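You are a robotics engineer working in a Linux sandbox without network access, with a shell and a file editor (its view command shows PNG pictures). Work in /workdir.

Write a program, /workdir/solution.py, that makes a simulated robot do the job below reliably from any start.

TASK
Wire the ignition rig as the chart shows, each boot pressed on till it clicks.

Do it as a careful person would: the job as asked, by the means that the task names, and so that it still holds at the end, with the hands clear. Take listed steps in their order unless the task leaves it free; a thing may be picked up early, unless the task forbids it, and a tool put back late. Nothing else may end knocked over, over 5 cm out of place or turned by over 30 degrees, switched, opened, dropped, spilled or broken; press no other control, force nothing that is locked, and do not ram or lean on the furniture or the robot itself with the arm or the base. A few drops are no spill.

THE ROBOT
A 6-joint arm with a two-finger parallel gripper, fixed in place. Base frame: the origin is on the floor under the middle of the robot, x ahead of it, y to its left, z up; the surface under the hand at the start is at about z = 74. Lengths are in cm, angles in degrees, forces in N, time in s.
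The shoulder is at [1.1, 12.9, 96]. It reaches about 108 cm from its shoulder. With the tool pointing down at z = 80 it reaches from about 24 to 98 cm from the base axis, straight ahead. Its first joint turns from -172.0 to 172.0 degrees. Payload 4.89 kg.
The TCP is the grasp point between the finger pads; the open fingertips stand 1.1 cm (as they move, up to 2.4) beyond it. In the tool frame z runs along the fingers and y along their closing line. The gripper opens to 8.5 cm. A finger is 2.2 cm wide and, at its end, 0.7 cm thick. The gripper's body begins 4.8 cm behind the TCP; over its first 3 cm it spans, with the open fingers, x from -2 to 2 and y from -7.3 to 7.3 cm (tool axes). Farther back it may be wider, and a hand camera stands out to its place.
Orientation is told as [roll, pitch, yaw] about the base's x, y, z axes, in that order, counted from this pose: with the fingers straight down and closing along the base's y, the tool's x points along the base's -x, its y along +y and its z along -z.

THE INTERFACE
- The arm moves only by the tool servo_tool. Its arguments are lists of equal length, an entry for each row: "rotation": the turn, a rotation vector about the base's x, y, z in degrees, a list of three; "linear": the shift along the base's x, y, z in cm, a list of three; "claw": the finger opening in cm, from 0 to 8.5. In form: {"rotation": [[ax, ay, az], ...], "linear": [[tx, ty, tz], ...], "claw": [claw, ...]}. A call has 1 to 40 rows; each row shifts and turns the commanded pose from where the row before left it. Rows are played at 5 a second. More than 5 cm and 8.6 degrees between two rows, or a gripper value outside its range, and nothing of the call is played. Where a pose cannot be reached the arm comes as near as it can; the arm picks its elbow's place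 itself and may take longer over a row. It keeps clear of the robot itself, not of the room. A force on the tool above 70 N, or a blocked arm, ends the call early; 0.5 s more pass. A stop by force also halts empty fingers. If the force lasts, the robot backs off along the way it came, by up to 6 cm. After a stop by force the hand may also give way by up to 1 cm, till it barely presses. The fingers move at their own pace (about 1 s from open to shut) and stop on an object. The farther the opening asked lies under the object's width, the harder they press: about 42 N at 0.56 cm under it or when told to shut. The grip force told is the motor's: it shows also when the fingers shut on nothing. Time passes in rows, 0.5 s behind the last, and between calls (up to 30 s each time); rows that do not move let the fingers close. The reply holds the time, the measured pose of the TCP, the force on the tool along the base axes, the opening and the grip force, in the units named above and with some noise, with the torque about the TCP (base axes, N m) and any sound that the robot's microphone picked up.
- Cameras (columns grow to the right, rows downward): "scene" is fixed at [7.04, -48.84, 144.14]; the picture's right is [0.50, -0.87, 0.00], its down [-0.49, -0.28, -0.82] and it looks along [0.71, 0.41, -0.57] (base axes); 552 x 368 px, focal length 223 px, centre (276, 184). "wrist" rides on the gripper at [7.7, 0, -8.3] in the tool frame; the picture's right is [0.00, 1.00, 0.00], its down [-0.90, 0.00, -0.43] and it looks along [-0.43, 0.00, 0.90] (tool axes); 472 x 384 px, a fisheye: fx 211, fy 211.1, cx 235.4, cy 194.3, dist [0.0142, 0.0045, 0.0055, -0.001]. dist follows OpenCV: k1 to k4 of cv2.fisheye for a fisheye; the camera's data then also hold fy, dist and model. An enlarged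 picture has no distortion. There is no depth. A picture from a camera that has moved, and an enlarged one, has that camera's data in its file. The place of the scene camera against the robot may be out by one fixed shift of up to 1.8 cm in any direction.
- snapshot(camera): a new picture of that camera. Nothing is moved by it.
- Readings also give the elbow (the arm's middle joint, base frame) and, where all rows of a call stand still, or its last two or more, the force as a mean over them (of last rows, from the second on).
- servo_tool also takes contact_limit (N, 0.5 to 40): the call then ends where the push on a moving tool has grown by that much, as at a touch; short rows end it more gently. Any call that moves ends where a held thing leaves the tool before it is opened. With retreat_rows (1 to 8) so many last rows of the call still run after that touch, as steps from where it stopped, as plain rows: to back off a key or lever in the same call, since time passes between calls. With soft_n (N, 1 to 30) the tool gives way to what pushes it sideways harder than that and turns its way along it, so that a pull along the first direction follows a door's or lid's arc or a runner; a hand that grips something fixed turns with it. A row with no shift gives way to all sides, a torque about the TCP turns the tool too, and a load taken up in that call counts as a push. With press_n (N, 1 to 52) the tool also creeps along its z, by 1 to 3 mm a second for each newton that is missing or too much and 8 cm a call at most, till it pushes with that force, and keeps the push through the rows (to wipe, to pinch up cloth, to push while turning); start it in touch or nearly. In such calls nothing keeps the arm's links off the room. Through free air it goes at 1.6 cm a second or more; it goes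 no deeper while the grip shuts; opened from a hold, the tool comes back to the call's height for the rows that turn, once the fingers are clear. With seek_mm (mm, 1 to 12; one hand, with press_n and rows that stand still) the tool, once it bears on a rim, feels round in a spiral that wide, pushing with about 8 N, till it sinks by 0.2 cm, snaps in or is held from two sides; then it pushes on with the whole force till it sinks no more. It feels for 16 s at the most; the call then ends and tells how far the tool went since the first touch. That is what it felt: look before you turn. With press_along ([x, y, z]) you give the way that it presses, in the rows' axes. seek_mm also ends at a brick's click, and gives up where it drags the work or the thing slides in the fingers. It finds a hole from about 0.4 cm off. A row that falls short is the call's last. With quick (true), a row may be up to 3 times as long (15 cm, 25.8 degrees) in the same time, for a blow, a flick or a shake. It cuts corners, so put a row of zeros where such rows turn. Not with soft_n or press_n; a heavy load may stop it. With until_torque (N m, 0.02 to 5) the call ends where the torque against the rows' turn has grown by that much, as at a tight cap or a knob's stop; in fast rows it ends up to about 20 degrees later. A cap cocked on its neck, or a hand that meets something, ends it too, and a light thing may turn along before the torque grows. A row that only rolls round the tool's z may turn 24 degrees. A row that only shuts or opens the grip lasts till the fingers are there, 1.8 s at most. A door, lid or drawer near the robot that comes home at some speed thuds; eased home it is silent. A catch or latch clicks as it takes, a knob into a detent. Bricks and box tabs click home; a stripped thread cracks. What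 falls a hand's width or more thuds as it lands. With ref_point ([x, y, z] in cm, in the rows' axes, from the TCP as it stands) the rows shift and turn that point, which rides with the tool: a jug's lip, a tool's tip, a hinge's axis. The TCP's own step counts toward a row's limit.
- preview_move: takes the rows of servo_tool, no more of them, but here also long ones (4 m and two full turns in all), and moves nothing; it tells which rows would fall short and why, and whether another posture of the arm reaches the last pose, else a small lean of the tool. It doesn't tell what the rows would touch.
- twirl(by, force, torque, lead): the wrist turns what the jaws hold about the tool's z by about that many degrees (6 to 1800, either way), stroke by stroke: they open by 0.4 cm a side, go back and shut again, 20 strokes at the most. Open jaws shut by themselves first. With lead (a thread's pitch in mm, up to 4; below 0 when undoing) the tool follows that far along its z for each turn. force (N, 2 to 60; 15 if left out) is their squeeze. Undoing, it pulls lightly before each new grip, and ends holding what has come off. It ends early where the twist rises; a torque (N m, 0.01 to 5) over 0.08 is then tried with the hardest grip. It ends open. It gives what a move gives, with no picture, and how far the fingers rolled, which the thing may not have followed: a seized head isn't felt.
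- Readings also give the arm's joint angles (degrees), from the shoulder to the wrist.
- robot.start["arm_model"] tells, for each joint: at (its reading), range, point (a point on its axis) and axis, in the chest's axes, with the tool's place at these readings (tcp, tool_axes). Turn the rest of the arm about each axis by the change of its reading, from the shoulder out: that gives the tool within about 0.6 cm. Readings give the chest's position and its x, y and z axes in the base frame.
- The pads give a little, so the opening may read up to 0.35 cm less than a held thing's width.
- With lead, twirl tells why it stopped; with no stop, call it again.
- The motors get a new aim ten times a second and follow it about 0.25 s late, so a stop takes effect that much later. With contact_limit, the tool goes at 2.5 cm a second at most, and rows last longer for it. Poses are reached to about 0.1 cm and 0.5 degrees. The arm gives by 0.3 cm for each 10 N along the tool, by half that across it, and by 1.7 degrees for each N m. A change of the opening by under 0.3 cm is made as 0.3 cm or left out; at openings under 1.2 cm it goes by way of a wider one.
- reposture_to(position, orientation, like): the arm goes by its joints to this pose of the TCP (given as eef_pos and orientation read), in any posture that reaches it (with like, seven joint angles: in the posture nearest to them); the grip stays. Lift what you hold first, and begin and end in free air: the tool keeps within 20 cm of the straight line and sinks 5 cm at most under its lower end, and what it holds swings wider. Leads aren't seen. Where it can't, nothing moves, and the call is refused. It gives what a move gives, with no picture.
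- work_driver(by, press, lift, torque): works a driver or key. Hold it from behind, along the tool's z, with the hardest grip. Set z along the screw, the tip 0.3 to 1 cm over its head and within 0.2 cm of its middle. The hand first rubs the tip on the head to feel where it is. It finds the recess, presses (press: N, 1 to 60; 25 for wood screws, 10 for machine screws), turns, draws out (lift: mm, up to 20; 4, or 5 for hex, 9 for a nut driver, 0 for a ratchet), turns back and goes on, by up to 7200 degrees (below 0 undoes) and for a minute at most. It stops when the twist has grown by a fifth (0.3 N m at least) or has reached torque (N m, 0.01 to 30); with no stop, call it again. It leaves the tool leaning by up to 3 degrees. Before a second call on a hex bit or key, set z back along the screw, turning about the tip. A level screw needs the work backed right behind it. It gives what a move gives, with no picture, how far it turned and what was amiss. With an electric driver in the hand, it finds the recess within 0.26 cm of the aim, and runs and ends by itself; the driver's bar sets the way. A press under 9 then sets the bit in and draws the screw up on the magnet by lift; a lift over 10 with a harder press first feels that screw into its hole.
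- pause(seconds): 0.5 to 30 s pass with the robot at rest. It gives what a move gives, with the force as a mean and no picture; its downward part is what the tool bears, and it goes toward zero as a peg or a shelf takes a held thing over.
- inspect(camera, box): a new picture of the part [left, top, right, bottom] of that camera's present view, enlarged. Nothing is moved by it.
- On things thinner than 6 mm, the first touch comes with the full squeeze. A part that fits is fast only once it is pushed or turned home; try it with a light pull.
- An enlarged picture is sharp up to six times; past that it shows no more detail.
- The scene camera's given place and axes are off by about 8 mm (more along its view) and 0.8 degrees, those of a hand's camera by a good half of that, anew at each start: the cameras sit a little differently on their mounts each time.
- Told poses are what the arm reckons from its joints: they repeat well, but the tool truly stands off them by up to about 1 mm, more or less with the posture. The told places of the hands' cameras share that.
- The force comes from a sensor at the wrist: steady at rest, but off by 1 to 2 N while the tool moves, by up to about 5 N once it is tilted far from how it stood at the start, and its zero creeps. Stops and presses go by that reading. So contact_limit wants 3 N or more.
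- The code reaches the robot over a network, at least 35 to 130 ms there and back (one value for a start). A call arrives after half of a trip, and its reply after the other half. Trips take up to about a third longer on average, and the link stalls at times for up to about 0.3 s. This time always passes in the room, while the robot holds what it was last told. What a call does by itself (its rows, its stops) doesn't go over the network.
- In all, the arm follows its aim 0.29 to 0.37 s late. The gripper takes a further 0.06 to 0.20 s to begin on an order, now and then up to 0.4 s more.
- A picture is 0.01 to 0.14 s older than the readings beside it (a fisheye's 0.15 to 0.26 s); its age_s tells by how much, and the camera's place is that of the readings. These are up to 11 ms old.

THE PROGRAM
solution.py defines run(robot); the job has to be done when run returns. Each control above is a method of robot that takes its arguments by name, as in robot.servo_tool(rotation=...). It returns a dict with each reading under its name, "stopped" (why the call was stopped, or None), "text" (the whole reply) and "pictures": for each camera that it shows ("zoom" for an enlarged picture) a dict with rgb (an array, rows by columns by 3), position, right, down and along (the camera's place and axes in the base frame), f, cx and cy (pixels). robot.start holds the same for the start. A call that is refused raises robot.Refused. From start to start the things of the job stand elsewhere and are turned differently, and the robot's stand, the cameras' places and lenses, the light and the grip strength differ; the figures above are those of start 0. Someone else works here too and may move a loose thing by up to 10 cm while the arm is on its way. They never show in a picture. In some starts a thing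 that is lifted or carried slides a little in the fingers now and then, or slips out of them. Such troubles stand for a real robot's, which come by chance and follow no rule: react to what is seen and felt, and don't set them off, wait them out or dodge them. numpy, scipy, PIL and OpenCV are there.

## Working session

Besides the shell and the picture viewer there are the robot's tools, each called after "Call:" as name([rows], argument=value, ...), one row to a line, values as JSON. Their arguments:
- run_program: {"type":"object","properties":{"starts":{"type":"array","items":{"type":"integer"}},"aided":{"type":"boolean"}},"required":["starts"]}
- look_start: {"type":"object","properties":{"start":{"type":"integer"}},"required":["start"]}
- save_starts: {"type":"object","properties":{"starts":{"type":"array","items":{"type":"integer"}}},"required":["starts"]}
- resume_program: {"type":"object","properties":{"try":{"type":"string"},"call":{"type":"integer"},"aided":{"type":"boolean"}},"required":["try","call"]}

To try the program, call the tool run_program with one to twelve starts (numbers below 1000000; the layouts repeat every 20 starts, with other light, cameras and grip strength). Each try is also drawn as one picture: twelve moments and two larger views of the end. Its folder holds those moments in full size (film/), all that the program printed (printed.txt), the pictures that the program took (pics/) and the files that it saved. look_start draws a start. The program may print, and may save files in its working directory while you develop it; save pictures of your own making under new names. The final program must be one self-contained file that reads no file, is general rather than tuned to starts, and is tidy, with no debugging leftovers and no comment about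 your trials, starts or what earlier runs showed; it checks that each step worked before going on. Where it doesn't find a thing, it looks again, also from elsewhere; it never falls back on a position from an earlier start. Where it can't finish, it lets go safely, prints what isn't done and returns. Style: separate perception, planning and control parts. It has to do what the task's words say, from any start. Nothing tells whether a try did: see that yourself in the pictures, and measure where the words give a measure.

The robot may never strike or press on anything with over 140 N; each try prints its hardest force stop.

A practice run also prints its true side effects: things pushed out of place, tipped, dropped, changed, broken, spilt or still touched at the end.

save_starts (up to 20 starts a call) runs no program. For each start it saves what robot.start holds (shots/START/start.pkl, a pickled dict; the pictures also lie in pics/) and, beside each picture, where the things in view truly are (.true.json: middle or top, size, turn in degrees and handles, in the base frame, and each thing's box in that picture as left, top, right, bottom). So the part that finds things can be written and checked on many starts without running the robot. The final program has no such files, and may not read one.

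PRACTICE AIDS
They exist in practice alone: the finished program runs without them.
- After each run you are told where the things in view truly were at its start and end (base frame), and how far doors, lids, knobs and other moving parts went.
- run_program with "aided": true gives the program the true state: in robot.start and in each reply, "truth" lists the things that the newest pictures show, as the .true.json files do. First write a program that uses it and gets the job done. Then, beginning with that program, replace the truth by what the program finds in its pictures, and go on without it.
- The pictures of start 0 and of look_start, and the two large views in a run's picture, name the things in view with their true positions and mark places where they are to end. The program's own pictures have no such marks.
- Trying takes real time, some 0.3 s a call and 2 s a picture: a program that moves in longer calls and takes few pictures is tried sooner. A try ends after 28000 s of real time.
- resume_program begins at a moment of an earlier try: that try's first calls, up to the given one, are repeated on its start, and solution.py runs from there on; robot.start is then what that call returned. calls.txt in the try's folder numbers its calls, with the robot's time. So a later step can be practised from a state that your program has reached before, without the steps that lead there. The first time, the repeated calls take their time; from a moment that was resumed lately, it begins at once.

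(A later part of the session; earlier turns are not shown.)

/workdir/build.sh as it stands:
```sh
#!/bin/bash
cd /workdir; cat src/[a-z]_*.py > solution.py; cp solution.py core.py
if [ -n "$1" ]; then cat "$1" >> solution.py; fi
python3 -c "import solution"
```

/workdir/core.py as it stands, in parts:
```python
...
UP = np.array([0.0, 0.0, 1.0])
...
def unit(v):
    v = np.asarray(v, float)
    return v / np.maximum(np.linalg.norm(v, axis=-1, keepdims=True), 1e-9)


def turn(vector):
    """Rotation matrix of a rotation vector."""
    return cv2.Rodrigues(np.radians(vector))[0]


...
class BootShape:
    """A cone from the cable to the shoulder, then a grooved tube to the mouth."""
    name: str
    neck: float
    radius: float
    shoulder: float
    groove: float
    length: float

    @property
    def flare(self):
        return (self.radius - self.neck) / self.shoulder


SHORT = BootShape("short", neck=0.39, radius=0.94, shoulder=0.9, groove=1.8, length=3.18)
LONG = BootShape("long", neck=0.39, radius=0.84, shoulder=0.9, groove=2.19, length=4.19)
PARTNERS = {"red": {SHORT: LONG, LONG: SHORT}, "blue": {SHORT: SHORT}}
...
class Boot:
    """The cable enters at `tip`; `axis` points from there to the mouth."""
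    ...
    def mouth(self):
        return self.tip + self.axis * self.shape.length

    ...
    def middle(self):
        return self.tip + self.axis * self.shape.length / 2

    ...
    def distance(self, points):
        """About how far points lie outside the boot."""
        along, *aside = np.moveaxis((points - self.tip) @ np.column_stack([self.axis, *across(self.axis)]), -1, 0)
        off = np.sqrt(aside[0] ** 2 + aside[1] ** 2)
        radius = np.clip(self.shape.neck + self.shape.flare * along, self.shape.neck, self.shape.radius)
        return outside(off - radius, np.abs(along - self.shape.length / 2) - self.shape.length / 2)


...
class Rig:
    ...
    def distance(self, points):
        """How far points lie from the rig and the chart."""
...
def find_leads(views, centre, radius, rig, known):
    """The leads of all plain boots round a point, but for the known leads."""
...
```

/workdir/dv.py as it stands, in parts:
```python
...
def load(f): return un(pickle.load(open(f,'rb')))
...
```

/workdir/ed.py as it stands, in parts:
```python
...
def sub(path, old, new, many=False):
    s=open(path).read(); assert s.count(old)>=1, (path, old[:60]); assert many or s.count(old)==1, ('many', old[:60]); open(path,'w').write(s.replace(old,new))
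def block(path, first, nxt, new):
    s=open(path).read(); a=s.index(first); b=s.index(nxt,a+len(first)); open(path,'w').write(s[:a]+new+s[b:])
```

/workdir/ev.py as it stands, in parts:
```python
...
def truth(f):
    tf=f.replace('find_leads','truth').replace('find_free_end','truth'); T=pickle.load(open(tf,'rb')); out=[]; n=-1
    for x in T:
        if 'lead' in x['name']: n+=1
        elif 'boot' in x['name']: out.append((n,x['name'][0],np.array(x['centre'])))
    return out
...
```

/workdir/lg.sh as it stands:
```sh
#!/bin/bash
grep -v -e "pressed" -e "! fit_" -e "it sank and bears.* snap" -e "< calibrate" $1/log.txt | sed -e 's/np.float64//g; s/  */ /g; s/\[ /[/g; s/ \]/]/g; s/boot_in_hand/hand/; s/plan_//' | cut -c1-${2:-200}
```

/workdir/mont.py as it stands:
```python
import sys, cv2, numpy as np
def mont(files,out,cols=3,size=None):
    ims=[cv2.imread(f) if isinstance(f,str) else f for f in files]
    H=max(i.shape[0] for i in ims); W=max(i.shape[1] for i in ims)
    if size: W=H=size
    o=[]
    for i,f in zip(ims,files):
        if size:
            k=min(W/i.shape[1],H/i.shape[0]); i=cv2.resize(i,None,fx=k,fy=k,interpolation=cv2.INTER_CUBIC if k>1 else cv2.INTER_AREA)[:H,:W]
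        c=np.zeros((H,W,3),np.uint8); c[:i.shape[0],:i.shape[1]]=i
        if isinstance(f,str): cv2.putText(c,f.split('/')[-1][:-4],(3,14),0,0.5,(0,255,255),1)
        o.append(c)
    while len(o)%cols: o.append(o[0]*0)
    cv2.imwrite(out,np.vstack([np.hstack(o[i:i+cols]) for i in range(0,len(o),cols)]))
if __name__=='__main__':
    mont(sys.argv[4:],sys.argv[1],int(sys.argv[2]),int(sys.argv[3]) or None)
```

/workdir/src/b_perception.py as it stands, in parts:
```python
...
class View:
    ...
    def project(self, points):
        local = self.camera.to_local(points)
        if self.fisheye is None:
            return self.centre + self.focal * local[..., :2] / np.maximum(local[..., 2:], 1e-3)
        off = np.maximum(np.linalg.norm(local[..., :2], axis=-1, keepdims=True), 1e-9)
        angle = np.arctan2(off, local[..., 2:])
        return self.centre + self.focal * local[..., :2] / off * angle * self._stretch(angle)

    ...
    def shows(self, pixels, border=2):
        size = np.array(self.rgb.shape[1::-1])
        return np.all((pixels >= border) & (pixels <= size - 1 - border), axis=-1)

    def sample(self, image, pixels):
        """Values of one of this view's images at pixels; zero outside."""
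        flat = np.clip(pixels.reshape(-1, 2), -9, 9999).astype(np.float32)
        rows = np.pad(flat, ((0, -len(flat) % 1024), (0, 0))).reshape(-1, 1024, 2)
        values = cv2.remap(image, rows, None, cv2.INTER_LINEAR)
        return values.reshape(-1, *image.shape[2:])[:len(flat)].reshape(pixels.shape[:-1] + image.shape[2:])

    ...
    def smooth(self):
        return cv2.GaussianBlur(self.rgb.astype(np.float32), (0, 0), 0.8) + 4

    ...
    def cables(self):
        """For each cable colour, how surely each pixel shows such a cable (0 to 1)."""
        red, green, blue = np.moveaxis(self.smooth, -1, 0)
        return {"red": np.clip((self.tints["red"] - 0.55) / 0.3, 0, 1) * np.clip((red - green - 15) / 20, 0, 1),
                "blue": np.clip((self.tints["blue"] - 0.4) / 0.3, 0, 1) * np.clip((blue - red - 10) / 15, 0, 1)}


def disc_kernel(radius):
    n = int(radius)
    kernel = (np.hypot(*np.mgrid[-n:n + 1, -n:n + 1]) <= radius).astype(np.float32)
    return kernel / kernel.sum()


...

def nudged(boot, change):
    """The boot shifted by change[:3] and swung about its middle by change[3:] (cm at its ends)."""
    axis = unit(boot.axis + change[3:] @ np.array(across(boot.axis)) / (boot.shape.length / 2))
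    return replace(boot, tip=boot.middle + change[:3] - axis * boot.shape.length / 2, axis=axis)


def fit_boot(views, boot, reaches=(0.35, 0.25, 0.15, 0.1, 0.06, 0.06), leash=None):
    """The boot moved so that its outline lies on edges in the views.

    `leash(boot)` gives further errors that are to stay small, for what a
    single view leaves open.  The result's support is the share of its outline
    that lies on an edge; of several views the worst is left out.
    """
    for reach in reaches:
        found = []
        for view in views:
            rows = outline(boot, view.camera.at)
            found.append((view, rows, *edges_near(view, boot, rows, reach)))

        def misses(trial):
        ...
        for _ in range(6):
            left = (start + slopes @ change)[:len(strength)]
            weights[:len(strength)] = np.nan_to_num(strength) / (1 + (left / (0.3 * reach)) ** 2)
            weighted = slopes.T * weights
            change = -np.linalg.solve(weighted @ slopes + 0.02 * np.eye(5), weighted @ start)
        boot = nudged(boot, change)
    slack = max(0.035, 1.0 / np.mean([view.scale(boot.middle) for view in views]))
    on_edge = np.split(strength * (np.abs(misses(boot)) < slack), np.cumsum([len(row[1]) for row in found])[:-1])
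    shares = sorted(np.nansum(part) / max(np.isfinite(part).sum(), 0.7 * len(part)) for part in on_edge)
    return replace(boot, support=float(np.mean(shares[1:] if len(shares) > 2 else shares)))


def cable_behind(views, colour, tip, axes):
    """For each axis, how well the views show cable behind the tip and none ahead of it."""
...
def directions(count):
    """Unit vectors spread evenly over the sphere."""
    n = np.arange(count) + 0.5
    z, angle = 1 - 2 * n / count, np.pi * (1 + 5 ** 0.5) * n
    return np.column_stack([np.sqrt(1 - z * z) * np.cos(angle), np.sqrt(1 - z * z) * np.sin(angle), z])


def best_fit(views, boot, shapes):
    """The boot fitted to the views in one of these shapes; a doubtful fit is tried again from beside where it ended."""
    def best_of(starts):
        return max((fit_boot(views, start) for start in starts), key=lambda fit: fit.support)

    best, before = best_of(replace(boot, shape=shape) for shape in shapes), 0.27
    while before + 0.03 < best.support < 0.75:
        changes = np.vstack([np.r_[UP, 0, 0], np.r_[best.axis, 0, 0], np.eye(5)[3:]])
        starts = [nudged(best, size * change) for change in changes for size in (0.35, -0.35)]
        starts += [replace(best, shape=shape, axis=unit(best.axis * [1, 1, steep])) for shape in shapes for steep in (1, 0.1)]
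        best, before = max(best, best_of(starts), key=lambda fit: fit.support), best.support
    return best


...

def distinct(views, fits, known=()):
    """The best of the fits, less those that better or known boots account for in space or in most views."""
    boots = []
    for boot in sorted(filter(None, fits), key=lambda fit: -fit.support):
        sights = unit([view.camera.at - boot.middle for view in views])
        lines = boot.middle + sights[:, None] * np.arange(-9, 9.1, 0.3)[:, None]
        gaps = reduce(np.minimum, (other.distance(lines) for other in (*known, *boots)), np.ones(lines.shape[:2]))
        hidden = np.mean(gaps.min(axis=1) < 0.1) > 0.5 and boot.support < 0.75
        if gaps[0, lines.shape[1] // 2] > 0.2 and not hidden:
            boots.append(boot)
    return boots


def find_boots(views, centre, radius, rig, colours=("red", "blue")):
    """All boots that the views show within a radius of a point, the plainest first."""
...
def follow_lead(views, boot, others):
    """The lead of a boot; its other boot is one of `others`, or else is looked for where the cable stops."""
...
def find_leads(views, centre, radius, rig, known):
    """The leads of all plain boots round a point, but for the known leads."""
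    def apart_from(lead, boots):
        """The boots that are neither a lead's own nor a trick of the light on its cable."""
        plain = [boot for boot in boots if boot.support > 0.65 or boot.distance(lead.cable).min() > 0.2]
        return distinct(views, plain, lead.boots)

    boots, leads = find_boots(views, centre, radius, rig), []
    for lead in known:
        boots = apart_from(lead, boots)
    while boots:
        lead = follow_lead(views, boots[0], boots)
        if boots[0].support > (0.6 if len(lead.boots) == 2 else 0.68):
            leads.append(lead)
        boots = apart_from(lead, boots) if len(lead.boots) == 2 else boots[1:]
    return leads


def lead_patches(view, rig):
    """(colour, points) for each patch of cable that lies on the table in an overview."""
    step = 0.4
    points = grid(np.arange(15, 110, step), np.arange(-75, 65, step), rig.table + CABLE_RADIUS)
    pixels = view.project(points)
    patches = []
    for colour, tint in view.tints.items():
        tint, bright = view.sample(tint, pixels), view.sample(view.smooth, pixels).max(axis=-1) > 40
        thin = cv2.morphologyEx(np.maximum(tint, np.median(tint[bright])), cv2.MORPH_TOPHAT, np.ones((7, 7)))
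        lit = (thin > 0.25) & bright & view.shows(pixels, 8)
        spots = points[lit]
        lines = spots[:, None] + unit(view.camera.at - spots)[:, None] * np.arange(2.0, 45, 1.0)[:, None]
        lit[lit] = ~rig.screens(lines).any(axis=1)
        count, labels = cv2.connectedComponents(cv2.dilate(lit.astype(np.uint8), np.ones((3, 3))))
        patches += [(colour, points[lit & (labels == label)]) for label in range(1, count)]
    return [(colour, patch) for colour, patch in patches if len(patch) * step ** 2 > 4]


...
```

```bash
cd /workdir && cat ev.py dev_log.py ed.py dv.py; ls runs | tail -20
```

```text
from dv import *
import os,time
def truth(f):
    tf=f.replace('find_leads','truth').replace('find_free_end','truth'); T=pickle.load(open(tf,'rb')); out=[]; n=-1
    for x in T:
        if 'lead' in x['name']: n+=1
        elif 'boot' in x['name']: out.append((n,x['name'][0],np.array(x['centre'])))
    return out
def judge(f,leads):
    T=truth(f); s=[]; bad=0
    for l in leads:
        ids=[]
        for b in l.boots:
            d,n,k=min(((np.linalg.norm(c-b.middle),n,k) for n,k,c in T),default=(9,0,0))
            ok=d<0.45 and k==b.shape.name[0]; ids.append(n if ok else -1); bad+=not ok
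        mis=len(ids)==2 and min(ids)>=0 and ids[0]!=ids[1]; bad+=mis
        s.append('{'+' '.join(f'{b.colour[0]}{b.shape.name[0]}{int(b.support*100)}'+('' if i>=0 else f'!z{b.middle[2]-74:.0f}') for b,i in zip(l.boots,ids))+(' MIS' if mis else '')+f' L{length_of(l.cable):.0f}'+'}')
    return bad,' '.join(s)
def work(f):
    d=load(f); t=time.time(); leads=find_leads(*d[:4],[l for l in d[4] if isinstance(l,Lead)]) if REDO else d[-1]
    near=sum(np.linalg.norm(c-d[1])<d[2] and c[2]<78 for n,k,c in truth(f))
    return f,*judge(f,leads),time.time()-t,near,sum(len(l.boots) for l in leads)
REDO='-r' in sys.argv
if __name__=='__main__':
    from multiprocessing import Pool
    fs=[x for x in sys.argv[1:] if x[0]!='-']; tot=0
    for f,bad,s,t,near,found in Pool(2).imap(work,fs):
        tot+=bad
        if bad or found<near or '-a' in sys.argv: print(f.split('start')[1].replace('/find_leads_',':')[:-4],f'{found}/{near}',s,f'{t:.0f}s' if REDO else '')
    print(len(fs),'bad',tot)


# ---- dev logging ----
import pickle, time, traceback
_log = open('log.txt', 'w'); _n = [0]; _H = [None]; _T = [None]
def L(*a):
    with np.printoptions(precision=2, suppress=True, linewidth=200):
        print(f'[{_n[0]}]', *a, file=_log, flush=True)
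def B(b):
    with np.printoptions(precision=2, suppress=True): return f'<{b.colour[0]}{b.shape.name[0]} {b.middle} {b.axis} s{b.support:.2f}>'
def show(x):
    if isinstance(x, Boot): return B(x)
    if isinstance(x, Lead): return '{' + ' '.join(map(B, x.boots)) + f' L{length_of(x.cable):.0f}' + '}'
    if isinstance(x, Terminal): return x.name
    if isinstance(x, Wire): return x.ends[0].name
    if isinstance(x, Way): return f'way {x.cost:.1f} top {max(p.at[2] for p in x.poses) - 74:.0f} to {show(x.poses[-1])}'
    if isinstance(x, Grip): return f'grip {x.cost:.1f} op{x.opening:.1f} sl{slant_of(x.held):.0f} {show(x.pose)} {B(x.held)}'
    if isinstance(x, Pose): return f'P({np.round(x.at,1)} h{heading_of(x.axes):.0f})'
    if isinstance(x, np.ndarray): return f'arr{x.shape}' if x.size > 6 else str(np.round(x, 2))
    if isinstance(x, (list, tuple)): return '[' + ', '.join(map(show, x[:12] if not (x and isinstance(x[0], Pose)) else [x[0], x[-1]])) + ']'
    if isinstance(x, (str, int, float, bool, np.bool_)) or x is None: return str(round(x, 2) if isinstance(x, float) else x)
    return type(x).__name__
def _plain(x):
    if isinstance(x, View): return ('view', x.picture, _H[0].mount)
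    if isinstance(x, Boot): return ('boot', x.shape.name, x.colour, x.tip, x.axis, x.support)
    if isinstance(x, Lead): return ('lead', _plain(list(x.boots)), x.cable)
    if isinstance(x, Pose): return ('pose', x.at, x.axes)
    if isinstance(x, Rig): return ('rig', x.frame.at, x.yaw)
    if isinstance(x, (list, tuple)): return [_plain(y) for y in x]
    return x
def dump(name, things):
    pickle.dump(_plain(things), open(f'{name}_{_n[0]:04d}.pkl', 'wb'))
    if _T[0]: pickle.dump(_T[0], open(f'truth_{_n[0]:04d}.pkl', 'wb'))
def wrap(owner, name, save=False, enter=True, leave=True):
    f = getattr(owner, name) if isinstance(owner, type) else owner[name]
    def g(*a, **k):
        if enter: L('>', name, *map(show, a[1:]))
        try: r = f(*a, **k)
        except Setback as e:
            L('!', name, e); raise
        if leave and r is not None: L('<', name, show(r))
        if save: dump(name, [*a, r])
        return r
    if isinstance(owner, type): setattr(owner, name, g)
    else: owner[name] = g
class Spy:
    def __init__(self, robot): self._r = robot; self.start = robot.start; self.Refused = robot.Refused
    def __getattr__(self, name):
        f = getattr(self._r, name)
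        def g(**k):
            r = f(**k); _n[0] += 1
            if 'truth' in r and name in ('inspect', 'snapshot'): _T[0] = r['truth']
            if r.get('stopped') or r.get('heard'): L('   reply', name, str(r.get('stopped'))[:110], r.get('heard'), r.get('force'))
            return r
        return g
for _name in ('fit_first_end', 'fit_second_end', 'recover', 'lay_elsewhere', 'take', 'sits_on_a_close_look'): wrap(Job, _name, leave=_name.startswith('sits'))
wrap(Job, 'find_free_end', enter=False); wrap(Hand, 'press', enter=False)
for _name in ('plan_swing', 'plan_first_end', 'plan_second_end', 'wiring_order', 'calibrate'): wrap(globals(), _name, enter=False)
for _name in ('find_leads', 'boot_in_hand'): wrap(globals(), _name, True, False)
_V = [None]; _look = Job.look_from
def look_from(self, *a): _V[0] = _look(self, *a); return _V[0]
Job.look_from = look_from
def _after(name):
    f = getattr(Job, name)
    def g(self, *a):
        try: return f(self, *a)
        finally:
            dump(name, [_V[0], None, None, self.rig, list(self.fitted.values())])
            if name == 'inspect': L('inspect seated', len(self.seated), [f'{len(l.boots)}:{length_of(l.cable):.0f}/{l.cable[:,2].max()-74:.0f}' for l in self.fitted.values()])
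    setattr(Job, name, g)
_after('inspect'); _after('find_free_end')
_rows = Hand.rows
def rows(self, shifts, turns=None, **o):
    r = _rows(self, shifts, turns, **o)
    if 'press_n' in o: L('     pressed', self.pose.at, 'F', self.force, 'op', self.opening)
    return r
Hand.rows = rows
_init = Hand.__init__
def init(self, robot): _init(self, robot); _H[0] = self
Hand.__init__ = init
_run = run
def run(robot):
    try: _run(Spy(robot))
    except Exception:
        L(traceback.format_exc()[-900:]); print(traceback.format_exc()[-150:])
    print('calls', _n[0], 'cpu', round(time.process_time()))
P='src/c_planning.py'; J='src/e_job.py'; B='src/b_perception.py'; G='src/a_geometry.py'; C='src/d_control.py'
def sub(path, old, new, many=False):
    s=open(path).read(); assert s.count(old)>=1, (path, old[:60]); assert many or s.count(old)==1, ('many', old[:60]); open(path,'w').write(s.replace(old,new))
def block(path, first, nxt, new):
    s=open(path).read(); a=s.index(first); b=s.index(nxt,a+len(first)); open(path,'w').write(s[:a]+new+s[b:])
import pickle, numpy as np, cv2, sys, glob
from core import *
from mont import mont
np.set_printoptions(precision=2,suppress=True,linewidth=160)
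COL=[(0,255,0),(0,255,255),(255,255,0),(255,0,255),(255,255,255),(0,128,255)]
def un(x):
    if isinstance(x,list): return [un(y) for y in x]
    if isinstance(x,tuple) and x and isinstance(x[0],str):
        if x[0]=='view': return View(x[1],x[2])
        if x[0]=='boot': return Boot(SHORT if x[1]=='short' else LONG,*x[2:])
        if x[0]=='lead': return Lead(tuple(un(x[1])),x[2])
        if x[0]=='pose': return Pose(*x[1:])
        if x[0]=='rig': return Rig(*x[1:])
    return x
def load(f): return un(pickle.load(open(f,'rb')))
def draw_boot(im,v,b,col=(0,255,0),r=14):
    rows=outline(b,v.camera.at); P,_=outline_points(b,v.camera.at,rows)
    for p in v.project(P): cv2.circle(im,tuple(np.round(np.clip(p,-999,999)*16).astype(int)),r,col,-1,cv2.LINE_AA,4)
def bgr(v,g=0.75): return (255*(v.rgb[...,::-1]/255.)**g).astype(np.uint8).copy()
def tag(im,t): cv2.putText(im,t,(3,16),0,0.6,(0,255,255),2); return im
def pics(f,redo=False):
    d=load(f); t=f.split('start')[-1][:-4]; t=t.split('/')[0]+'/'+t[-4:]
    if 'in_hand' in f:
        v,tool,e,r=d
        if redo: r=boot_in_hand(v,tool,e)
        im=bgr(v); draw_boot(im,v,r.to_world(tool),r=22); return [tag(im,f'{t} {r.support:.2f}')]
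    vs,ls=d[0],d[-1]; out=[]
    if redo: ls=find_leads(*d[:5])
    for v in vs:
        im=bgr(v)
        for n,l in enumerate(ls):
            for b in l.boots: draw_boot(im,v,b,COL[n%6])
            for q in v.project(l.cable[::2]): cv2.circle(im,tuple(np.clip(q,-999,999).astype(int)),2,COL[n%6],-1)
        out.append(tag(im,t+' '+' '.join('/'.join(f'{b.support:.2f}'[2:] for b in l.boots) for l in ls if 'leads' in f)))
    return out
if __name__=='__main__':
    redo='-r' in sys.argv; a=[x for x in sys.argv[1:] if x!='-r']
    mont([im for f in a[2:] for im in pics(f,redo)],'v/a.png',int(a[0]),int(a[1]) or None)
013_start5
013_start7
014_start5
015_start5
016_start4
017_start4
018_start4
019_start4
020_start4
020_start5
021_start4
021_start5
022_start4
023_start4
024_start4
025_start4
026_start1
026_start14
026_start3
026_start8
```

```bash
cd /workdir && ./build.sh && ls runs/026*/find_leads* | wc -l && time OMP_NUM_THREADS=1 python3 ev.py -r runs/026*/find_leads* 2>&1 | cut -c1-170
```

```text
48
1:0260 6/6 {rs83 L29} {rs81 rl75 L30} {bs79 bs77 L31} {rs70!z5 L30} 21s
1:0289 6/6 {rs90 rl80 L30} {rs83 rl55!z-4 L28} {bs83 bs82 L31} 23s
1:0318 5/6 {rs88 L29} {rs86 rl81 L30} {bs86 bs79 L31} 18s
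1:0462 6/4 {rs94 rl90 L30} {rl89 rs79 L30} {rs60!z5 rl54!z3 L31} 15s
1:0520 6/4 {rl94 rs92 L30} {rl91 rs83 L30} {rs60!z5 rl57!z3 L31} 13s
14:0232 2/3 {bs88 bs85 L31} 2s
3:0234 6/4 {rs85 rl60 L30} {bs78 bs77 L31} {rs62!z4 rl60 L31} 11s
3:0375 2/2 {rs79 rl64!z2 L29} 7s
8:0216 5/4 {rl92 L29} {bs90 bs81 L30} {rl82!z1 rs68!z1 L30} 18s
48 bad 10
real	4m45.105s
user	9m17.756s
sys	0m0.546s
```

```bash
cd /workdir && python3 - <<'E'
import json,glob,numpy as np
for s in sorted(glob.glob('shots/*'),key=lambda x:int(x.split('/')[1])):
    f=glob.glob(s+'/**/*scene*.true.json',recursive=True)
    if not f: continue
    T=json.load(open(f[0]))
    T=T if isinstance(T,list) else T.get('things',T)
    z=[round(t['centre'][2]-74,1) for t in T if 'boot' in t['name']]
    print(s,z)
E
python3 dv.py -r 3 420 runs/026_start3/find_leads_0375.pkl runs/026_start8/find_leads_0216.pkl runs/026_start1/find_leads_0260.pkl
```

```text
shots/0 [0.9, 0.9, 0.9, 0.8, 0.9, 0.8, 0.9, 0.8, 0.8]
shots/1 [0.9, 0.9, 1.5, 0.9, 0.9, 0.8, 0.9, 0.8, 0.9, 0.8]
shots/2 [0.9, 0.9, 1.1, 0.8, 0.9, 0.8, 0.9, 0.8, 0.9, 0.8]
shots/3 [0.9, 0.9, 1.0, 0.9, 0.9, 0.8, 0.9, 0.8, 0.9, 0.8]
shots/4 [0.9, 0.9, 0.9, 0.8, 0.9, 0.8, 0.9, 0.8, 0.9, 0.8]
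shots/5 [0.9, 0.9, 0.9, 0.8, 0.9, 0.8, 0.9, 0.8, 0.9, 0.8]
shots/6 [0.9, 0.9, 0.9, 0.8, 0.9, 0.8, 0.9, 0.8, 0.8]
shots/7 [0.9, 0.9, 0.9, 0.8, 0.9, 0.8, 0.9, 0.8, 0.9, 0.8]
shots/8 [1.0, 1.0, 0.9, 0.9, 0.9, 0.8, 0.9, 0.8, 0.9, 0.8]
shots/9 [0.9, 0.9, 0.9, 0.8, 0.9, 0.8, 0.9, 0.8]
shots/10 [0.9, 0.9, 0.9, 0.8, 0.9, 0.8, 0.9, 0.8, 0.9, 0.8]
shots/11 [0.9, 0.9, 0.9, 0.8, 0.9, 0.8, 0.9, 0.8, 0.9, 0.8]
shots/12 [0.9, 0.9, 0.9, 0.8, 0.9, 0.8, 0.9, 0.8, 0.9, 0.8]
shots/13 [0.9, 0.9, 0.9, 0.8, 0.9, 0.8, 0.9, 0.8, 0.9, 0.8]
shots/14 [0.9, 0.9, 0.9, 0.8, 1.0, 0.8, 0.9, 0.8, 0.9, 0.8]
shots/15 [0.9, 0.9, 0.9, 0.8, 0.9, 0.8, 0.9, 0.8, 0.9, 0.8]
shots/16 [0.9, 0.9, 0.9, 0.8, 0.9, 0.8, 0.9, 0.8, 0.9, 0.8]
shots/17 [0.9, 0.9, 0.9, 0.8, 0.9, 0.8, 0.9, 0.8, 0.9, 0.8]
shots/18 [0.9, 1.0, 0.9, 0.8, 0.9, 0.8, 0.9, 0.8, 0.9, 0.8]
shots/19 [0.9, 0.9, 0.9, 0.8, 0.9, 0.8, 0.9, 0.8, 0.9, 0.8]
```

View /workdir/v/a.png

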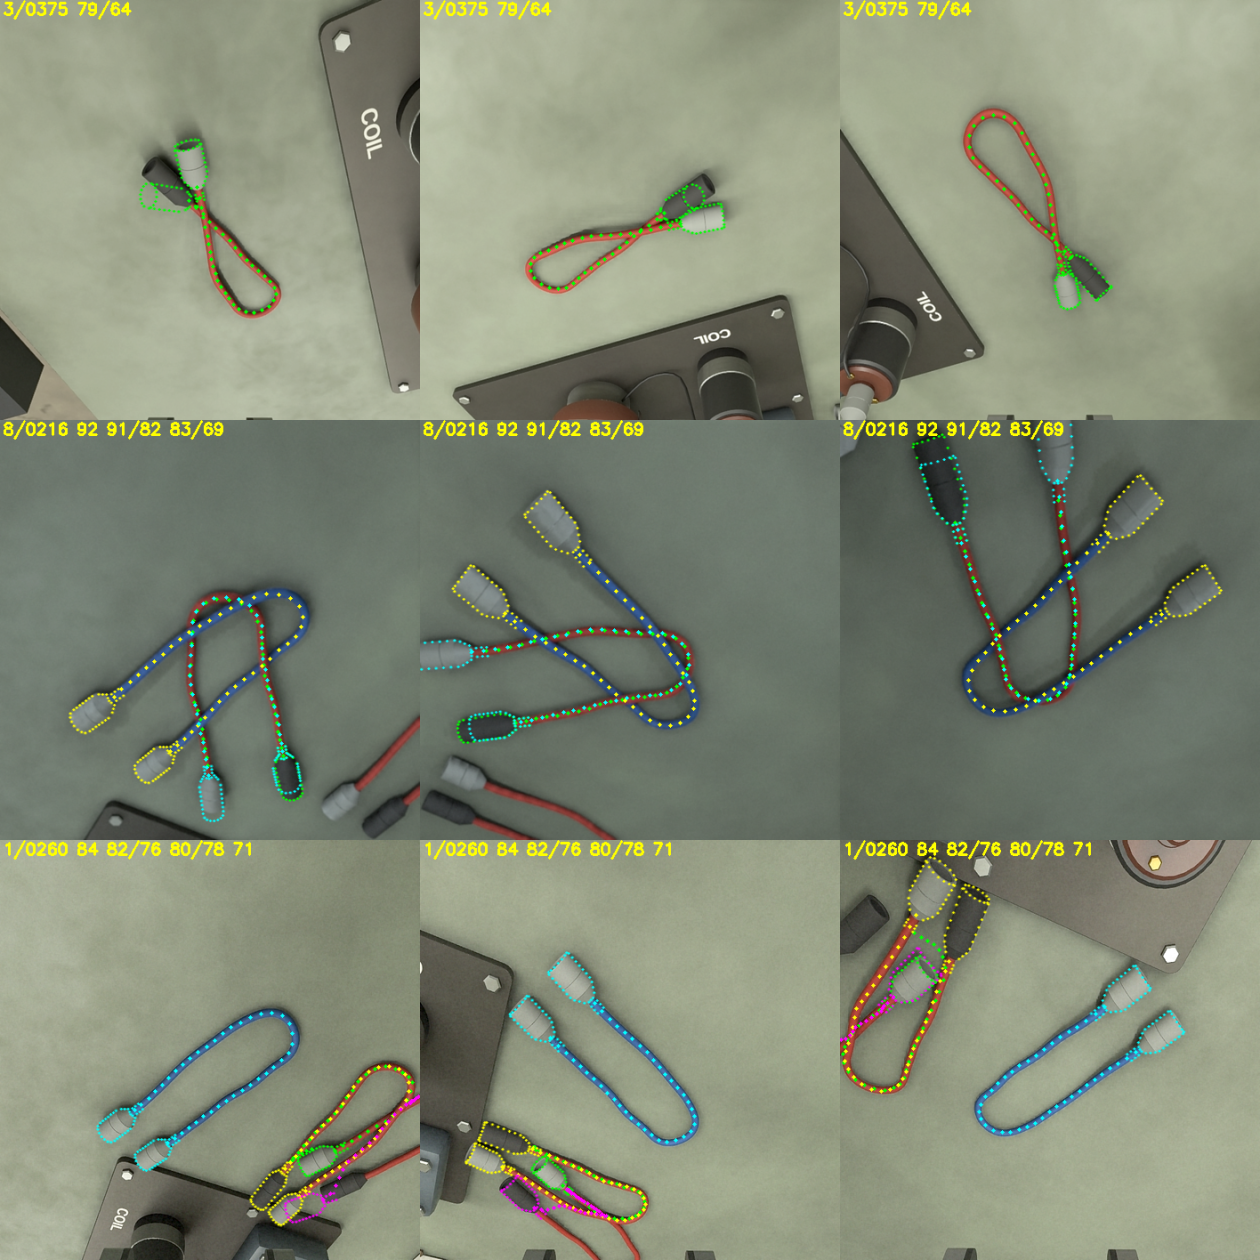

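```bash
cd /workdir && cat > tn.py <<'E'
from dv import *
from ev import truth
import os
def ratio(v,b):
    along=np.linspace(b.shape.shoulder,b.shape.length-0.4,6)[:,None]
    px=v.project(b.tip+along*b.axis); px=px[v.shows(px)]
    if not len(px): return np.nan,np.nan
    body=np.median(v.sample(v.smooth,px).mean(axis=1))
    m=v.cables[b.colour]>0.9
    ref=np.median(v.smooth[m].max(axis=1)) if m.any() else np.nan
    return body/ref, body
out={}
for f in sorted(glob.glob('runs/02[0-6]*/find_leads*')+glob.glob('runs/02[0-6]*/find_free_end*')):
    try: d=load(f); T=truth(f)
    except Exception as e: continue
    kind='table' if 'leads' in f else 'hang'
    if d[0] is None: continue
    for l in d[-1][-1 if kind=='hang' else 0:]:
        if not isinstance(l,Lead): continue
        for b in l.boots:
            dd,k=min(((np.linalg.norm(c-b.middle),k) for n,k,c in T),default=(9,0))
            if dd<0.45 and k==b.shape.name[0]:
                for v in d[0]: out.setdefault((f.split('start')[1].split('/')[0],kind,b.colour,k),[]).append(ratio(v,b)[0])
for k,v in sorted(out.items()): print(k,len(v),np.nanpercentile(v,[0,5,50,95,100]))
E
python3 tn.py 2>&1 | tail -50
```

```text
('1', 'hang', 'blue', 's') 6 [0.96 0.98 1.22 1.61 1.67]
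('1', 'hang', 'red', 'l') 6 [0.21 0.22 0.24 0.27 0.28]
('1', 'hang', 'red', 's') 6 [0.7  0.7  0.78 0.98 1.02]
('1', 'table', 'blue', 's') 30 [1.   1.02 1.11 1.16 1.17]
('1', 'table', 'red', 'l') 75 [0.33 0.33 0.35 0.4  0.41]
('1', 'table', 'red', 's') 87 [0.82 0.84 0.93 0.97 0.98]
('14', 'hang', 'blue', 's') 6 [0.92 0.92 1.08 1.3  1.31]
('14', 'hang', 'red', 'l') 9 [0.22 0.22 0.28 0.39 0.42]
('14', 'hang', 'red', 's') 9 [0.45 0.57 0.93 1.06 1.08]
('14', 'table', 'blue', 's') 6 [1.01 1.03 1.07 1.12 1.12]
('14', 'table', 'red', 'l') 54 [0.3  0.33 0.36 0.4  0.4 ]
('14', 'table', 'red', 's') 51 [0.77 0.85 0.89 0.93 0.95]
('3', 'hang', 'blue', 's') 6 [0.93 0.97 1.19 1.5  1.52]
('3', 'hang', 'red', 'l') 9 [0.22 0.23 0.3  0.4  0.44]
('3', 'hang', 'red', 's') 9 [0.68 0.7  0.94 1.27 1.3 ]
('3', 'table', 'blue', 's') 6 [1.05 1.06 1.13 1.19 1.21]
('3', 'table', 'red', 'l') 36 [0.31 0.32 0.36 0.4  0.41]
('3', 'table', 'red', 's') 57 [0.82 0.85 0.91 1.   1.02]
('4', 'hang', 'blue', 's') 6 [0.85 0.88 1.01 1.28 1.32]
('4', 'hang', 'red', 'l') 117 [0.23 0.25 0.31 0.44 0.67]
('4', 'hang', 'red', 's') 114 [0.44 0.55 0.82 0.99 1.08]
('4', 'table', 'blue', 's') 18 [0.95 0.95 1.01 1.09 1.11]
('4', 'table', 'red', 'l') 39 [0.26 0.26 0.34 0.38 0.39]
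('4', 'table', 'red', 's') 27 [0.78 0.86 0.9  0.99 1.01]
('5', 'hang', 'blue', 's') 6 [0.96 0.98 1.18 1.47 1.53]
('5', 'hang', 'red', 'l') 12 [0.23 0.23 0.29 0.42 0.43]
('5', 'hang', 'red', 's') 12 [0.59 0.63 0.89 1.07 1.14]
('5', 'table', 'blue', 's') 6 [0.98 1.   1.08 1.13 1.13]
('5', 'table', 'red', 'l') 30 [0.28 0.31 0.33 0.36 0.37]
('5', 'table', 'red', 's') 27 [0.79 0.79 0.86 0.91 0.94]
('8', 'hang', 'blue', 's') 6 [0.89 0.91 1.   1.18 1.24]
('8', 'hang', 'red', 'l') 12 [0.19 0.22 0.3  0.35 0.36]
('8', 'hang', 'red', 's') 12 [0.54 0.64 0.9  1.07 1.09]
('8', 'table', 'blue', 's') 6 [0.91 0.92 1.   1.08 1.08]
('8', 'table', 'red', 'l') 18 [0.3  0.32 0.36 0.4  0.41]
('8', 'table', 'red', 's') 21 [0.82 0.85 0.94 1.08 1.09]
```

```bash
cd /workdir && python3 - <<'E'
from ed import *
sub(G,'''    """A cone from the cable to the shoulder, then a grooved tube to the mouth."""
    name: str
    neck: float
    radius: float
    shoulder: float
    groove: float
    length: float
''','''    """A cone from the cable to the shoulder, then a grooved tube to the mouth.

    `shade` is the range of its brightness against that of its cable.
    """
    name: str
    neck: float
    radius: float
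    shoulder: float
    groove: float
    length: float
    shade: tuple
''')
sub(G,'groove=1.8, length=3.18)','groove=1.8, length=3.18, shade=(0.45, 2.0))')
sub(G,'groove=2.19, length=4.19)','groove=2.19, length=4.19, shade=(0.0, 0.58))')
sub(B,'''np.clip((blue - red - 10) / 15, 0, 1)}
''','''np.clip((blue - red - 10) / 15, 0, 1)}

    @cached_property
    def shades(self):
        """For each cable colour in the view, each pixel's brightness against that of such cable."""
        return {colour: self.smooth.mean(axis=-1) / np.median(self.smooth[mask > 0.9].max(axis=1))
                for colour, mask in self.cables.items() if mask.max() > 0.9}
''')
sub(B,'''def nudged(boot, change):''','''def in_shade(view, boot):
    """The share of a boot's tube that the view shows as light or as dark as it should be."""
    pixels = view.project(boot.tip + np.linspace(boot.shape.shoulder, boot.shape.length - 0.4, 6)[:, None] * boot.axis)
    if boot.colour not in view.shades:
        return 1.0
    shades, (low, high) = view.sample(view.shades[boot.colour], pixels), boot.shape.shade
    return np.mean(((shades > low) & (shades < high)) | ~view.shows(pixels))


def nudged(boot, change):''')
sub(B,'''    shares = sorted(np.nansum(part) / max(np.isfinite(part).sum(), 0.7 * len(part)) for part in on_edge)
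''','''    shares = sorted(np.nansum(part) / max(np.isfinite(part).sum(), 0.7 * len(part)) * min(1, 0.5 + 0.7 * in_shade(view, boot))
                    for part, view in zip(on_edge, views))
''')
sub(B,'''that lies on an edge; of several views the worst is left out.''','''that lies on an edge, less if its shade is wrong; of several views the worst
    is left out.''')
sub(B,'''        starts += [replace(best, shape=shape, axis=unit(best.axis * [1, 1, steep])) for shape in shapes for steep in (1, 0.1)]
''','''        starts += [replace(best, shape=shape) for shape in shapes if shape is not best.shape]
        starts += [replace(best, axis=turn(UP * swing) @ unit(best.axis * [1, 1, 0.1])) for swing in (0, 30, -30)]
''')
block(B,'''    boots, leads = find_boots(views, centre, radius, rig), []''','''def lead_patches''','''    def credible(boot):
        """Whether a boot lies on the table or the rig, or else shows too plainly to doubt."""
        return boot.support > 0.78 or 0.3 < min(boot.middle[2] - rig.table, rig.distance(boot.middle)) < 2.2

    boots, leads = list(filter(credible, find_boots(views, centre, radius, rig))), []
    for lead in known:
        boots = apart_from(lead, boots)
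    while boots:
        lead = follow_lead(views, boots[0], boots)
        lead = replace(lead, boots=tuple(filter(credible, lead.boots)))
        if boots[0].support > (0.6 if len(lead.boots) == 2 else 0.68):
            leads.append(lead)
        boots = apart_from(lead, boots) if len(lead.boots) == 2 else boots[1:]
    return leads


''')
E
./build.sh && time OMP_NUM_THREADS=1 python3 ev.py -r runs/026*/find_leads* 2>&1 | cut -c1-170
```

```text
1:0260 5/6 {rs83 L29} {rs81 rl75 L30} {bs79 bs77 L31} 19s
1:0289 5/6 {rs90 rl80 L30} {rs83 L29} {bs83 bs82 L31} 15s
1:0318 5/6 {rs88 L29} {rs86 rl81 L30} {bs86 bs79 L31} 17s
14:0232 2/3 {bs88 bs85 L31} 2s
3:0375 1/2 {rs79 L30} 5s
48 bad 0
real	3m26.734s
user	6m44.133s
sys	0m0.541s
```

```bash
cd /workdir && cat > t30.py <<'E'
from dv import *
from ev import truth
import core
f='runs/026_start3/find_leads_0375.pkl'; d=load(f); views,centre,radius,rig=d[:4]
print([(k,c) for n,k,c in truth(f) if c[2]<77])
bf=core.best_fit
def spy(v,b,s):
    r=bf(v,b,s); print('start',b.tip,b.axis,'->',r.shape.name,r.tip,r.axis,round(r.support,2)); return r
core.best_fit=spy
ls=core.find_leads(*d[:4],[])
print(ls[0].cable[-12::2])
E
python3 t30.py
```

```text
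[('s', array([39.5, -7.1, 75. ])), ('l', array([37.4, -7.7, 75. ])), ('s', array([68.3,  2. , 74.9])), ('l', array([72.7,  1.7, 74.8]))]
start [ 39.33 -10.47  74.68] [ 0.4   0.91 -0.07] -> short [ 39.21 -10.49  74.89] [ 0.49  0.85 -0.2 ] 0.27
start [ 38.25 -12.65  74.93] [-0.54 -0.62 -0.58] -> short [ 38.29 -12.64  74.76] [-0.44 -0.65 -0.62] 0.25
start [39.23 -8.83 75.08] [0.18 0.96 0.21] -> short [39.27 -8.73 74.95] [ 0.16  0.99 -0.02] 0.79
start [ 38.1  -10.31  74.64] [-0.63  0.71  0.31] -> long [ 38.07 -10.34  74.79] [-0.63  0.74  0.23] 0.24
start [ 38.73 -11.72  76.57] [0.11 0.62 0.78] -> short [ 38.71 -11.47  76.68] [0.08 0.72 0.69] 0.48
start [ 39.56 -12.36  74.24] [ 0.67  0.18 -0.72] -> short [ 39.53 -12.26  74.1 ] [ 0.66  0.17 -0.73] 0.2
start [ 38.29 -12.32  74.23] [-0.48 -0.66 -0.58] -> short [ 38.45 -12.12  74.25] [-0.47 -0.73 -0.5 ] 0.26
start [ 38.82 -11.3   76.25] [0.04 0.41 0.91] -> short [ 38.72 -11.1   76.21] [-0.02  0.25  0.97] 0.48
start [ 42.42 -19.99  74.16] [ 0.42  0.91 -0.03] -> short [ 42.33 -19.98  74.1 ] [ 0.33  0.94 -0.08] 0.26
start [ 42.29 -21.16  74.22] [ 0.76 -0.64 -0.03] -> short [ 42.21 -20.9   74.25] [ 0.73 -0.68  0.01] 0.13
start [ 42.31 -20.69  74.8 ] [ 0.72 -0.27  0.64] -> short [ 42.31 -20.54  74.49] [ 0.7  -0.22  0.68] 0.11
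start [ 42.26 -20.36  75.16] [0.49 0.43 0.76] -> short [ 42.16 -20.42  74.96] [0.38 0.42 0.83] 0.15
start [ 42.05 -21.55  74.33] [ 0.61 -0.78  0.11] -> short [ 42.09 -21.52  74.13] [ 0.55 -0.84  0.02] 0.14
start [ 42.12 -21.28  74.69] [ 0.38 -0.82  0.43] -> short [ 42.18 -21.09  74.56] [ 0.19 -0.94  0.28] 0.14
start [ 42.14 -20.82  75.25] [ 0.3  -0.39  0.87] -> short [ 42.17 -20.87  74.85] [ 0.14 -0.48  0.87] 0.14
start [ 42.1  -20.5   75.59] [0.16 0.14 0.98] -> short [ 42.22 -20.11  75.74] [0.09 0.02 1.  ] 0.15
start [ 37.82 -10.76  75.48] [-0.68 -0.22  0.7 ] -> short [ 37.92 -10.93  75.45] [-0.67 -0.21  0.71] 0.3
start [ 37.92 -13.24  75.71] [-0.69 -0.49  0.53] -> short [ 37.88 -13.26  75.63] [-0.71 -0.38  0.59] 0.17
start [ 39.5  -12.77  74.92] [ 0.84 -0.48 -0.24] -> short [ 39.51 -12.66  74.7 ] [ 0.76 -0.62 -0.19] 0.26
start [ 38.44 -22.16  74.22] [-0.38 -0.89 -0.26] -> short [ 38.47 -22.14  74.22] [-0.33 -0.93 -0.14] 0.13
start [ 38.11 -21.92  74.73] [-0.66 -0.69  0.29] -> short [ 38.16 -21.85  74.35] [-0.73 -0.64  0.23] 0.15
start [ 37.77 -21.62  75.37] [-0.18 -0.82  0.53] -> short [ 37.9  -21.61  75.25] [-0.16 -0.83  0.53] 0.21
start [ 39.35 -22.75  74.32] [ 0.4  -0.91 -0.09] -> short [ 39.46 -22.8   74.19] [ 0.57 -0.81  0.14] 0.17
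start [ 38.85 -22.55  74.82] [ 0.39 -0.89  0.24] -> short [ 38.92 -22.34  74.62] [ 0.55 -0.8   0.22] 0.26
start [ 38.85 -10.45  74.75] [-0.15  0.98  0.11] -> long [ 38.78 -10.48  74.97] [-0.13  0.97 -0.2 ] 0.4
start [38.96 -9.87 74.82] [0.03 1.   0.  ] -> long [39.1  -9.67 74.89] [0.07 1.   0.01] 0.27
start [39.08 -9.28 74.89] [0.13 0.98 0.17] -> long [39.07 -9.74 75.21] [ 0.18  0.98 -0.05] 0.38
start [39.2  -8.7  74.96] [0.13 0.99 0.07] -> long [39.28 -8.74 74.95] [0.16 0.99 0.05] 0.38
[[ 38.38 -13.52  75.06]
 [ 38.59 -12.76  75.01]
 [ 38.76 -11.99  74.94]
 [ 38.8  -11.21  74.85]
 [ 38.85 -10.43  74.76]
 [ 39.    -9.66  74.83]]
```

```bash
cd /workdir && python3 - <<'E'
from ed import *
block(B,'def in_shade(view, boot):','def nudged','''def in_shade(view, boot):
    """The share of a boot's tube that the view shows as light or as dark as it should be, for one axis or many."""
    along = np.linspace(boot.shape.shoulder, boot.shape.length - 0.4, 6)[:, None]
    pixels = view.project(boot.tip + along * boot.axis[..., None, :])
    if boot.colour not in view.shades:
        return np.ones(pixels.shape[:-2])
    shades, (low, high) = view.sample(view.shades[boot.colour], pixels), boot.shape.shade
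    return np.mean(((shades > low) & (shades < high)) | ~view.shows(pixels), axis=-1)


''')
block(B,'def best_fit(views, boot, shapes):','def distinct','''def best_fit(views, guesses):
    """The best fit from these guesses at a boot; a doubtful fit is tried again from beside where it ended."""
    def best_of(starts):
        return max((fit_boot(views, start) for start in starts), key=lambda fit: fit.support)

    best, before = best_of(guesses), 0.27
    while before + 0.03 < best.support < 0.75:
        changes = np.vstack([np.r_[UP, 0, 0], np.r_[best.axis, 0, 0], np.eye(5)[3:]])
        starts = [nudged(best, size * change) for change in changes for size in (0.35, -0.35)]
        starts += [replace(best, shape=guess.shape) for guess in guesses if guess.shape is not best.shape]
        starts += [replace(best, axis=turn(UP * swing) @ unit(best.axis * [1, 1, 0.1])) for swing in (0, 30, -30)]
        best, before = max(best, best_of(starts), key=lambda fit: fit.support), best.support
    return best


def boot_at(views, colour, shapes, tip):
    """The boot that the views show on a cable's end; None if there is none of these shapes."""
    def guess(shape):
        merit = behind + 0.7 * np.mean([in_shade(view, Boot(shape, colour, tip, axes)) for view in views], axis=0)
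        return Boot(shape, colour, tip, unit(axes[merit > merit.max() - 0.04].mean(axis=0)))

    axes = directions(1500)
    behind = cable_behind(views, colour, tip, axes)
    if behind.max() < 0.5:
        return None
    fit = best_fit(views, [guess(shape) for shape in shapes])
    return fit if fit.support > 0.5 and cable_behind(views, colour, fit.tip, fit.axis[None])[0] > 0.4 else None


''')
E
./build.sh && time OMP_NUM_THREADS=1 python3 ev.py -r runs/026*/find_leads* 2>&1 | cut -c1-170; ./lg.sh runs/026_start3 130 | sed -n 1,90p
```

```text
1:0260 5/6 {rs83 L29} {rs81 rl77 L30} {bs79 bs77 L31} 21s
1:0289 5/6 {rs90 rl80 L30} {rs83 L30} {bs83 bs82 L31} 18s
1:0318 6/6 {rs88 L30} {rs86 rl81 L30} {bs86 bs79 L31} {rl69!z2 L30} 19s
14:0232 2/3 {bs88 bs85 L31} 3s
48 bad 1
[29] < wiring_order [plug 1, plug 2, coil, plug 3, plug 4]
[29] > fit_first_end plug 1
[44] < find_leads [{<rl [47.7 -41.31 74.74] [-0.6 0.8 -0.01] s0.99> <rs [43.85 -43.55 74.81] [-0.6 0.8 -0.02] s0.97> L29}]
[44] > take grip 1.6 op3.2 sl36 P([48.5 -42.3 76.5] h-53) <rl [-0.66 0. 2.09] [0.59 0. 0.81] s0.99>
[55] < hand <rl [-0.43 0. 2.05] [0.6 0. 0.8] s0.55>
[58] < first_end way 2.3 top 33 to P([69.2 -7.1 88.6] h-105)
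[62] < hand <rl [-0.29 0. 2.08] [0.58 0. 0.81] s0.56>
[67] < press True
[69] > fit_second_end plug 1
[80] < find_free_end {<rl [68.79 -8.63 83.21] [-0. -0. -1.] s1.00> <rs [64.77 -8.15 80.11] [0.14 -0.13 -0.98] s0.86> L29}
[80] > take grip 0.8 op3.4 sl37 P([64.1 -6.8 81.3] h-69) <rs [-0.18 0. 1.88] [0.6 0. 0.8] s0.86>
[90] < hand <rs [-0.05 0. 1.83] [0.59 0. 0.81] s0.62>
[90] < second_end way 0.9 top 13 to P([58.4 -22. 87.4] h45)
[93] < hand <rs [-0.04 0. 1.79] [0.62 0. 0.79] s0.58>
[97] < press True
[113] inspect seated 2 ['2:29/22']
[113] > fit_first_end plug 2
[128] < find_leads [{<rl [68.23 -44.09 74.72] [-0.51 0.86 -0.01] s0.99> <rs [64.18 -45.92 74.82] [-0.51 0.86 -0.02] s0.90> L29}]
[128] > lay_elsewhere Scene dict
[128] > take grip 0.6 op3.4 sl89 P([64. -45.6 76.6] h-59) <rs [-0.4 0. 1.8] [1. -0. 0.02] s0.90>
[153] < find_leads [{<rl [51.9 -70.69 74.74] [0.96 -0.28 -0.] s0.93> <rs [52.86 -62.66 74.83] [1. 0.04 -0.03] s0.90> L29}]
[153] > take grip 1.7 op3.2 sl36 P([50.7 -70.3 76.5] h164) <rl [-0.66 -0. 2.09] [0.59 -0. 0.81] s0.93>
[163] < hand <rl [-0.55 0. 1.99] [0.6 0. 0.8] s0.55>
[165] < first_end way 4.8 top 33 to P([68.8 -17.9 88.5] h90)
[169] < hand <rl [-0.51 0. 1.95] [0.61 0. 0.79] s0.59>
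[173] < press True
[175] > fit_second_end plug 2
[186] < find_free_end {<rl [68.8 -16.23 83.21] [-0. -0. -1.] s1.00> <rs [73.03 -16.19 79.83] [-0.19 0.09 -0.98] s0.90> L29}
[186] > take grip 0.9 op3.4 sl37 P([73.7 -17.5 81.] h111) <rs [-0.18 -0. 1.88] [0.6 -0. 0.8] s0.90>
[195] < hand <rs [-0.12 0. 1.87] [0.62 0. 0.79] s0.66>
[195] < second_end way 1.3 top 16 to P([53.2 -20.9 87.4] h-15)
[198] < hand <rs [-0.16 0. 1.9] [0.61 0. 0.79] s0.77>
[203] < press True
[219] inspect seated 4 ['2:29/22', '2:29/22']
[219] > fit_first_end coil
[234] < find_leads [{<rs [52.86 1.56 74.93] [0.54 -0.84 -0.08] s0.86> <rl [53.77 3.36 74.86] [0.89 -0.45 0.1] s0.60> L30}, {<bs [4
[234] > take grip 0.8 op3.4 sl36 P([40.4 -5.4 76.5] h78) <bs [-0.46 0. 2.07] [0.59 0. 0.81] s0.78>
[245] < hand <bs [-0.34 0. 1.99] [0.64 0. 0.77] s0.71>
[248] < first_end way 3.8 top 33 to P([55.3 -8.2 89.8] h-60)
[252] < hand <bs [-0.36 0. 1.94] [0.64 0. 0.77] s0.69>
[256] < press True
[258] > fit_second_end coil
[269] < find_free_end {<bs [56.09 -9.55 85.13] [-0. -0. -1.] s1.00> <bs [52.35 -12.5 81.06] [0.19 0.08 -0.98] s0.90> L31}
[269] > take grip 0.4 op3.4 sl37 P([51. -13.2 82.2] h29) <bs [-0.18 0. 1.88] [0.6 -0. 0.8] s0.90>
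[278] < hand <bs [-0.06 0. 1.81] [0.58 0. 0.81] s0.73>
[278] < second_end way 0.7 top 17 to P([56.8 -24.6 88.6] h90)
[281] < hand <bs [0.07 0. 1.74] [0.58 0. 0.81] s0.65>
[284] < press True
[300] inspect seated 6 ['2:29/22', '2:29/22', '2:31/25']
[300] > fit_first_end plug 3
[315] < find_leads [{<rl [53.66 3.32 74.92] [0.86 -0.49 0.14] s0.86> <rs [52.71 1.54 74.92] [0.51 -0.86 -0.06] s0.86> L30}]
[315] > lay_elsewhere Scene dict
[315] > take grip 5.8 op2.1 sl51 P([50.2 5.8 76.8] h121) <rs [2.94 0. 4.47] [0.77 -0. 0.63] s0.86>
[344] < find_leads [{<rl [37.59 -7.92 74.91] [-0.34 0.93 0.13] s0.85> <rs [39.54 -7.19 74.92] [0.15 0.99 -0.03] s0.76> L30}]
[344] > lay_elsewhere Scene dict
[344] > take grip 6.4 op2.1 sl52 P([38.7 -12.3 76.9] h-99) <rs [3. 0. 4.63] [0.79 0. 0.61] s0.76>
[375] < find_leads [{<rs [39.53 -7.17 74.92] [0.16 0.99 -0.02] s0.79> <rs [37.24 -8.87 76.06] [-0.47 0.65 0.59] s0.52> L30}]
[375] > lay_elsewhere Scene dict
[375] > take grip 1.4 op3.4 sl123 P([36.6 -9. 78.] h-68) <rs [-0.33 0. 2.03] [0.84 -0. -0.55] s0.52>
[379] ! take the boot has moved
[379] ! lay_elsewhere the boot has moved
[379] > recover
[393] inspect seated 6 ['2:29/22', '2:29/22', '2:31/25']
[393] > fit_first_end plug 3
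[402] < find_leads [{<rs [39.51 -7.15 74.9] [0.16 0.99 -0.01] s0.80> <rs [37.68 -8.23 74.79] [-0.32 0.94 0.14] s0.62> L29}, {<rl [
[402] > lay_elsewhere Scene dict
[402] > take grip 0.3 op3.2 sl149 P([36.6 -11.5 82.1] h-37) <rl [-0.21 0. 2.16] [0.51 -0. -0.86] s0.55>
[408] ! take the lead is not in the fingers
[408] ! lay_elsewhere the lead is not in the fingers
[408] > recover
[423] inspect seated 6 ['2:29/22', '2:29/22', '2:31/25']
[423] > fit_first_end plug 3
[432] < find_leads [{<rs [39.54 -7.16 74.93] [0.16 0.99 -0.01] s0.79> <rs [37.7 -8.23 74.82] [-0.32 0.94 0.14] s0.64> L30}, {<rl [
[432] > lay_elsewhere Scene dict
[432] > take grip 0.7 op3.2 sl132 P([37.1 -11.6 82.] h-25) <rl [-0.3 -0. 2.08] [0.74 -0. -0.67] s0.52>
[438] ! take the boot has moved
[438] ! lay_elsewhere the boot has moved
[438] > recover
[454] inspect seated 6 ['2:29/22', '2:29/22', '2:31/25']
[454] > fit_first_end plug 3
[463] < find_leads [{<rs [39.54 -7.16 74.89] [0.17 0.98 -0.02] s0.79> <rl [37.21 -8.54 76.1] [-0.44 0.7 0.57] s0.61> L30}, {<rl [3
[463] > lay_elsewhere Scene dict
[463] > take grip 1.0 op3.2 sl130 P([36.7 -12. 82.] h-55) <rl [-0.31 0. 2.07] [0.77 0. -0.64] s0.51>
[467] ! take the boot has moved
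[467] ! lay_elsewhere the boot has moved
[467] > recover
[481] inspect seated 6 ['2:29/22', '2:30/22', '2:31/25']
[481] > fit_first_end plug 4
[490] < find_leads [{<rs [39.51 -7.15 74.95] [0.16 0.99 -0.] s0.76> <rl [37.39 -7.93 74.65] [-0.38 0.92 0.07] s0.62> L29}, {<rl [3
[490] > lay_elsewhere Scene dict
real	4m1.537s
user	7m54.541s
sys	0m0.493s
```

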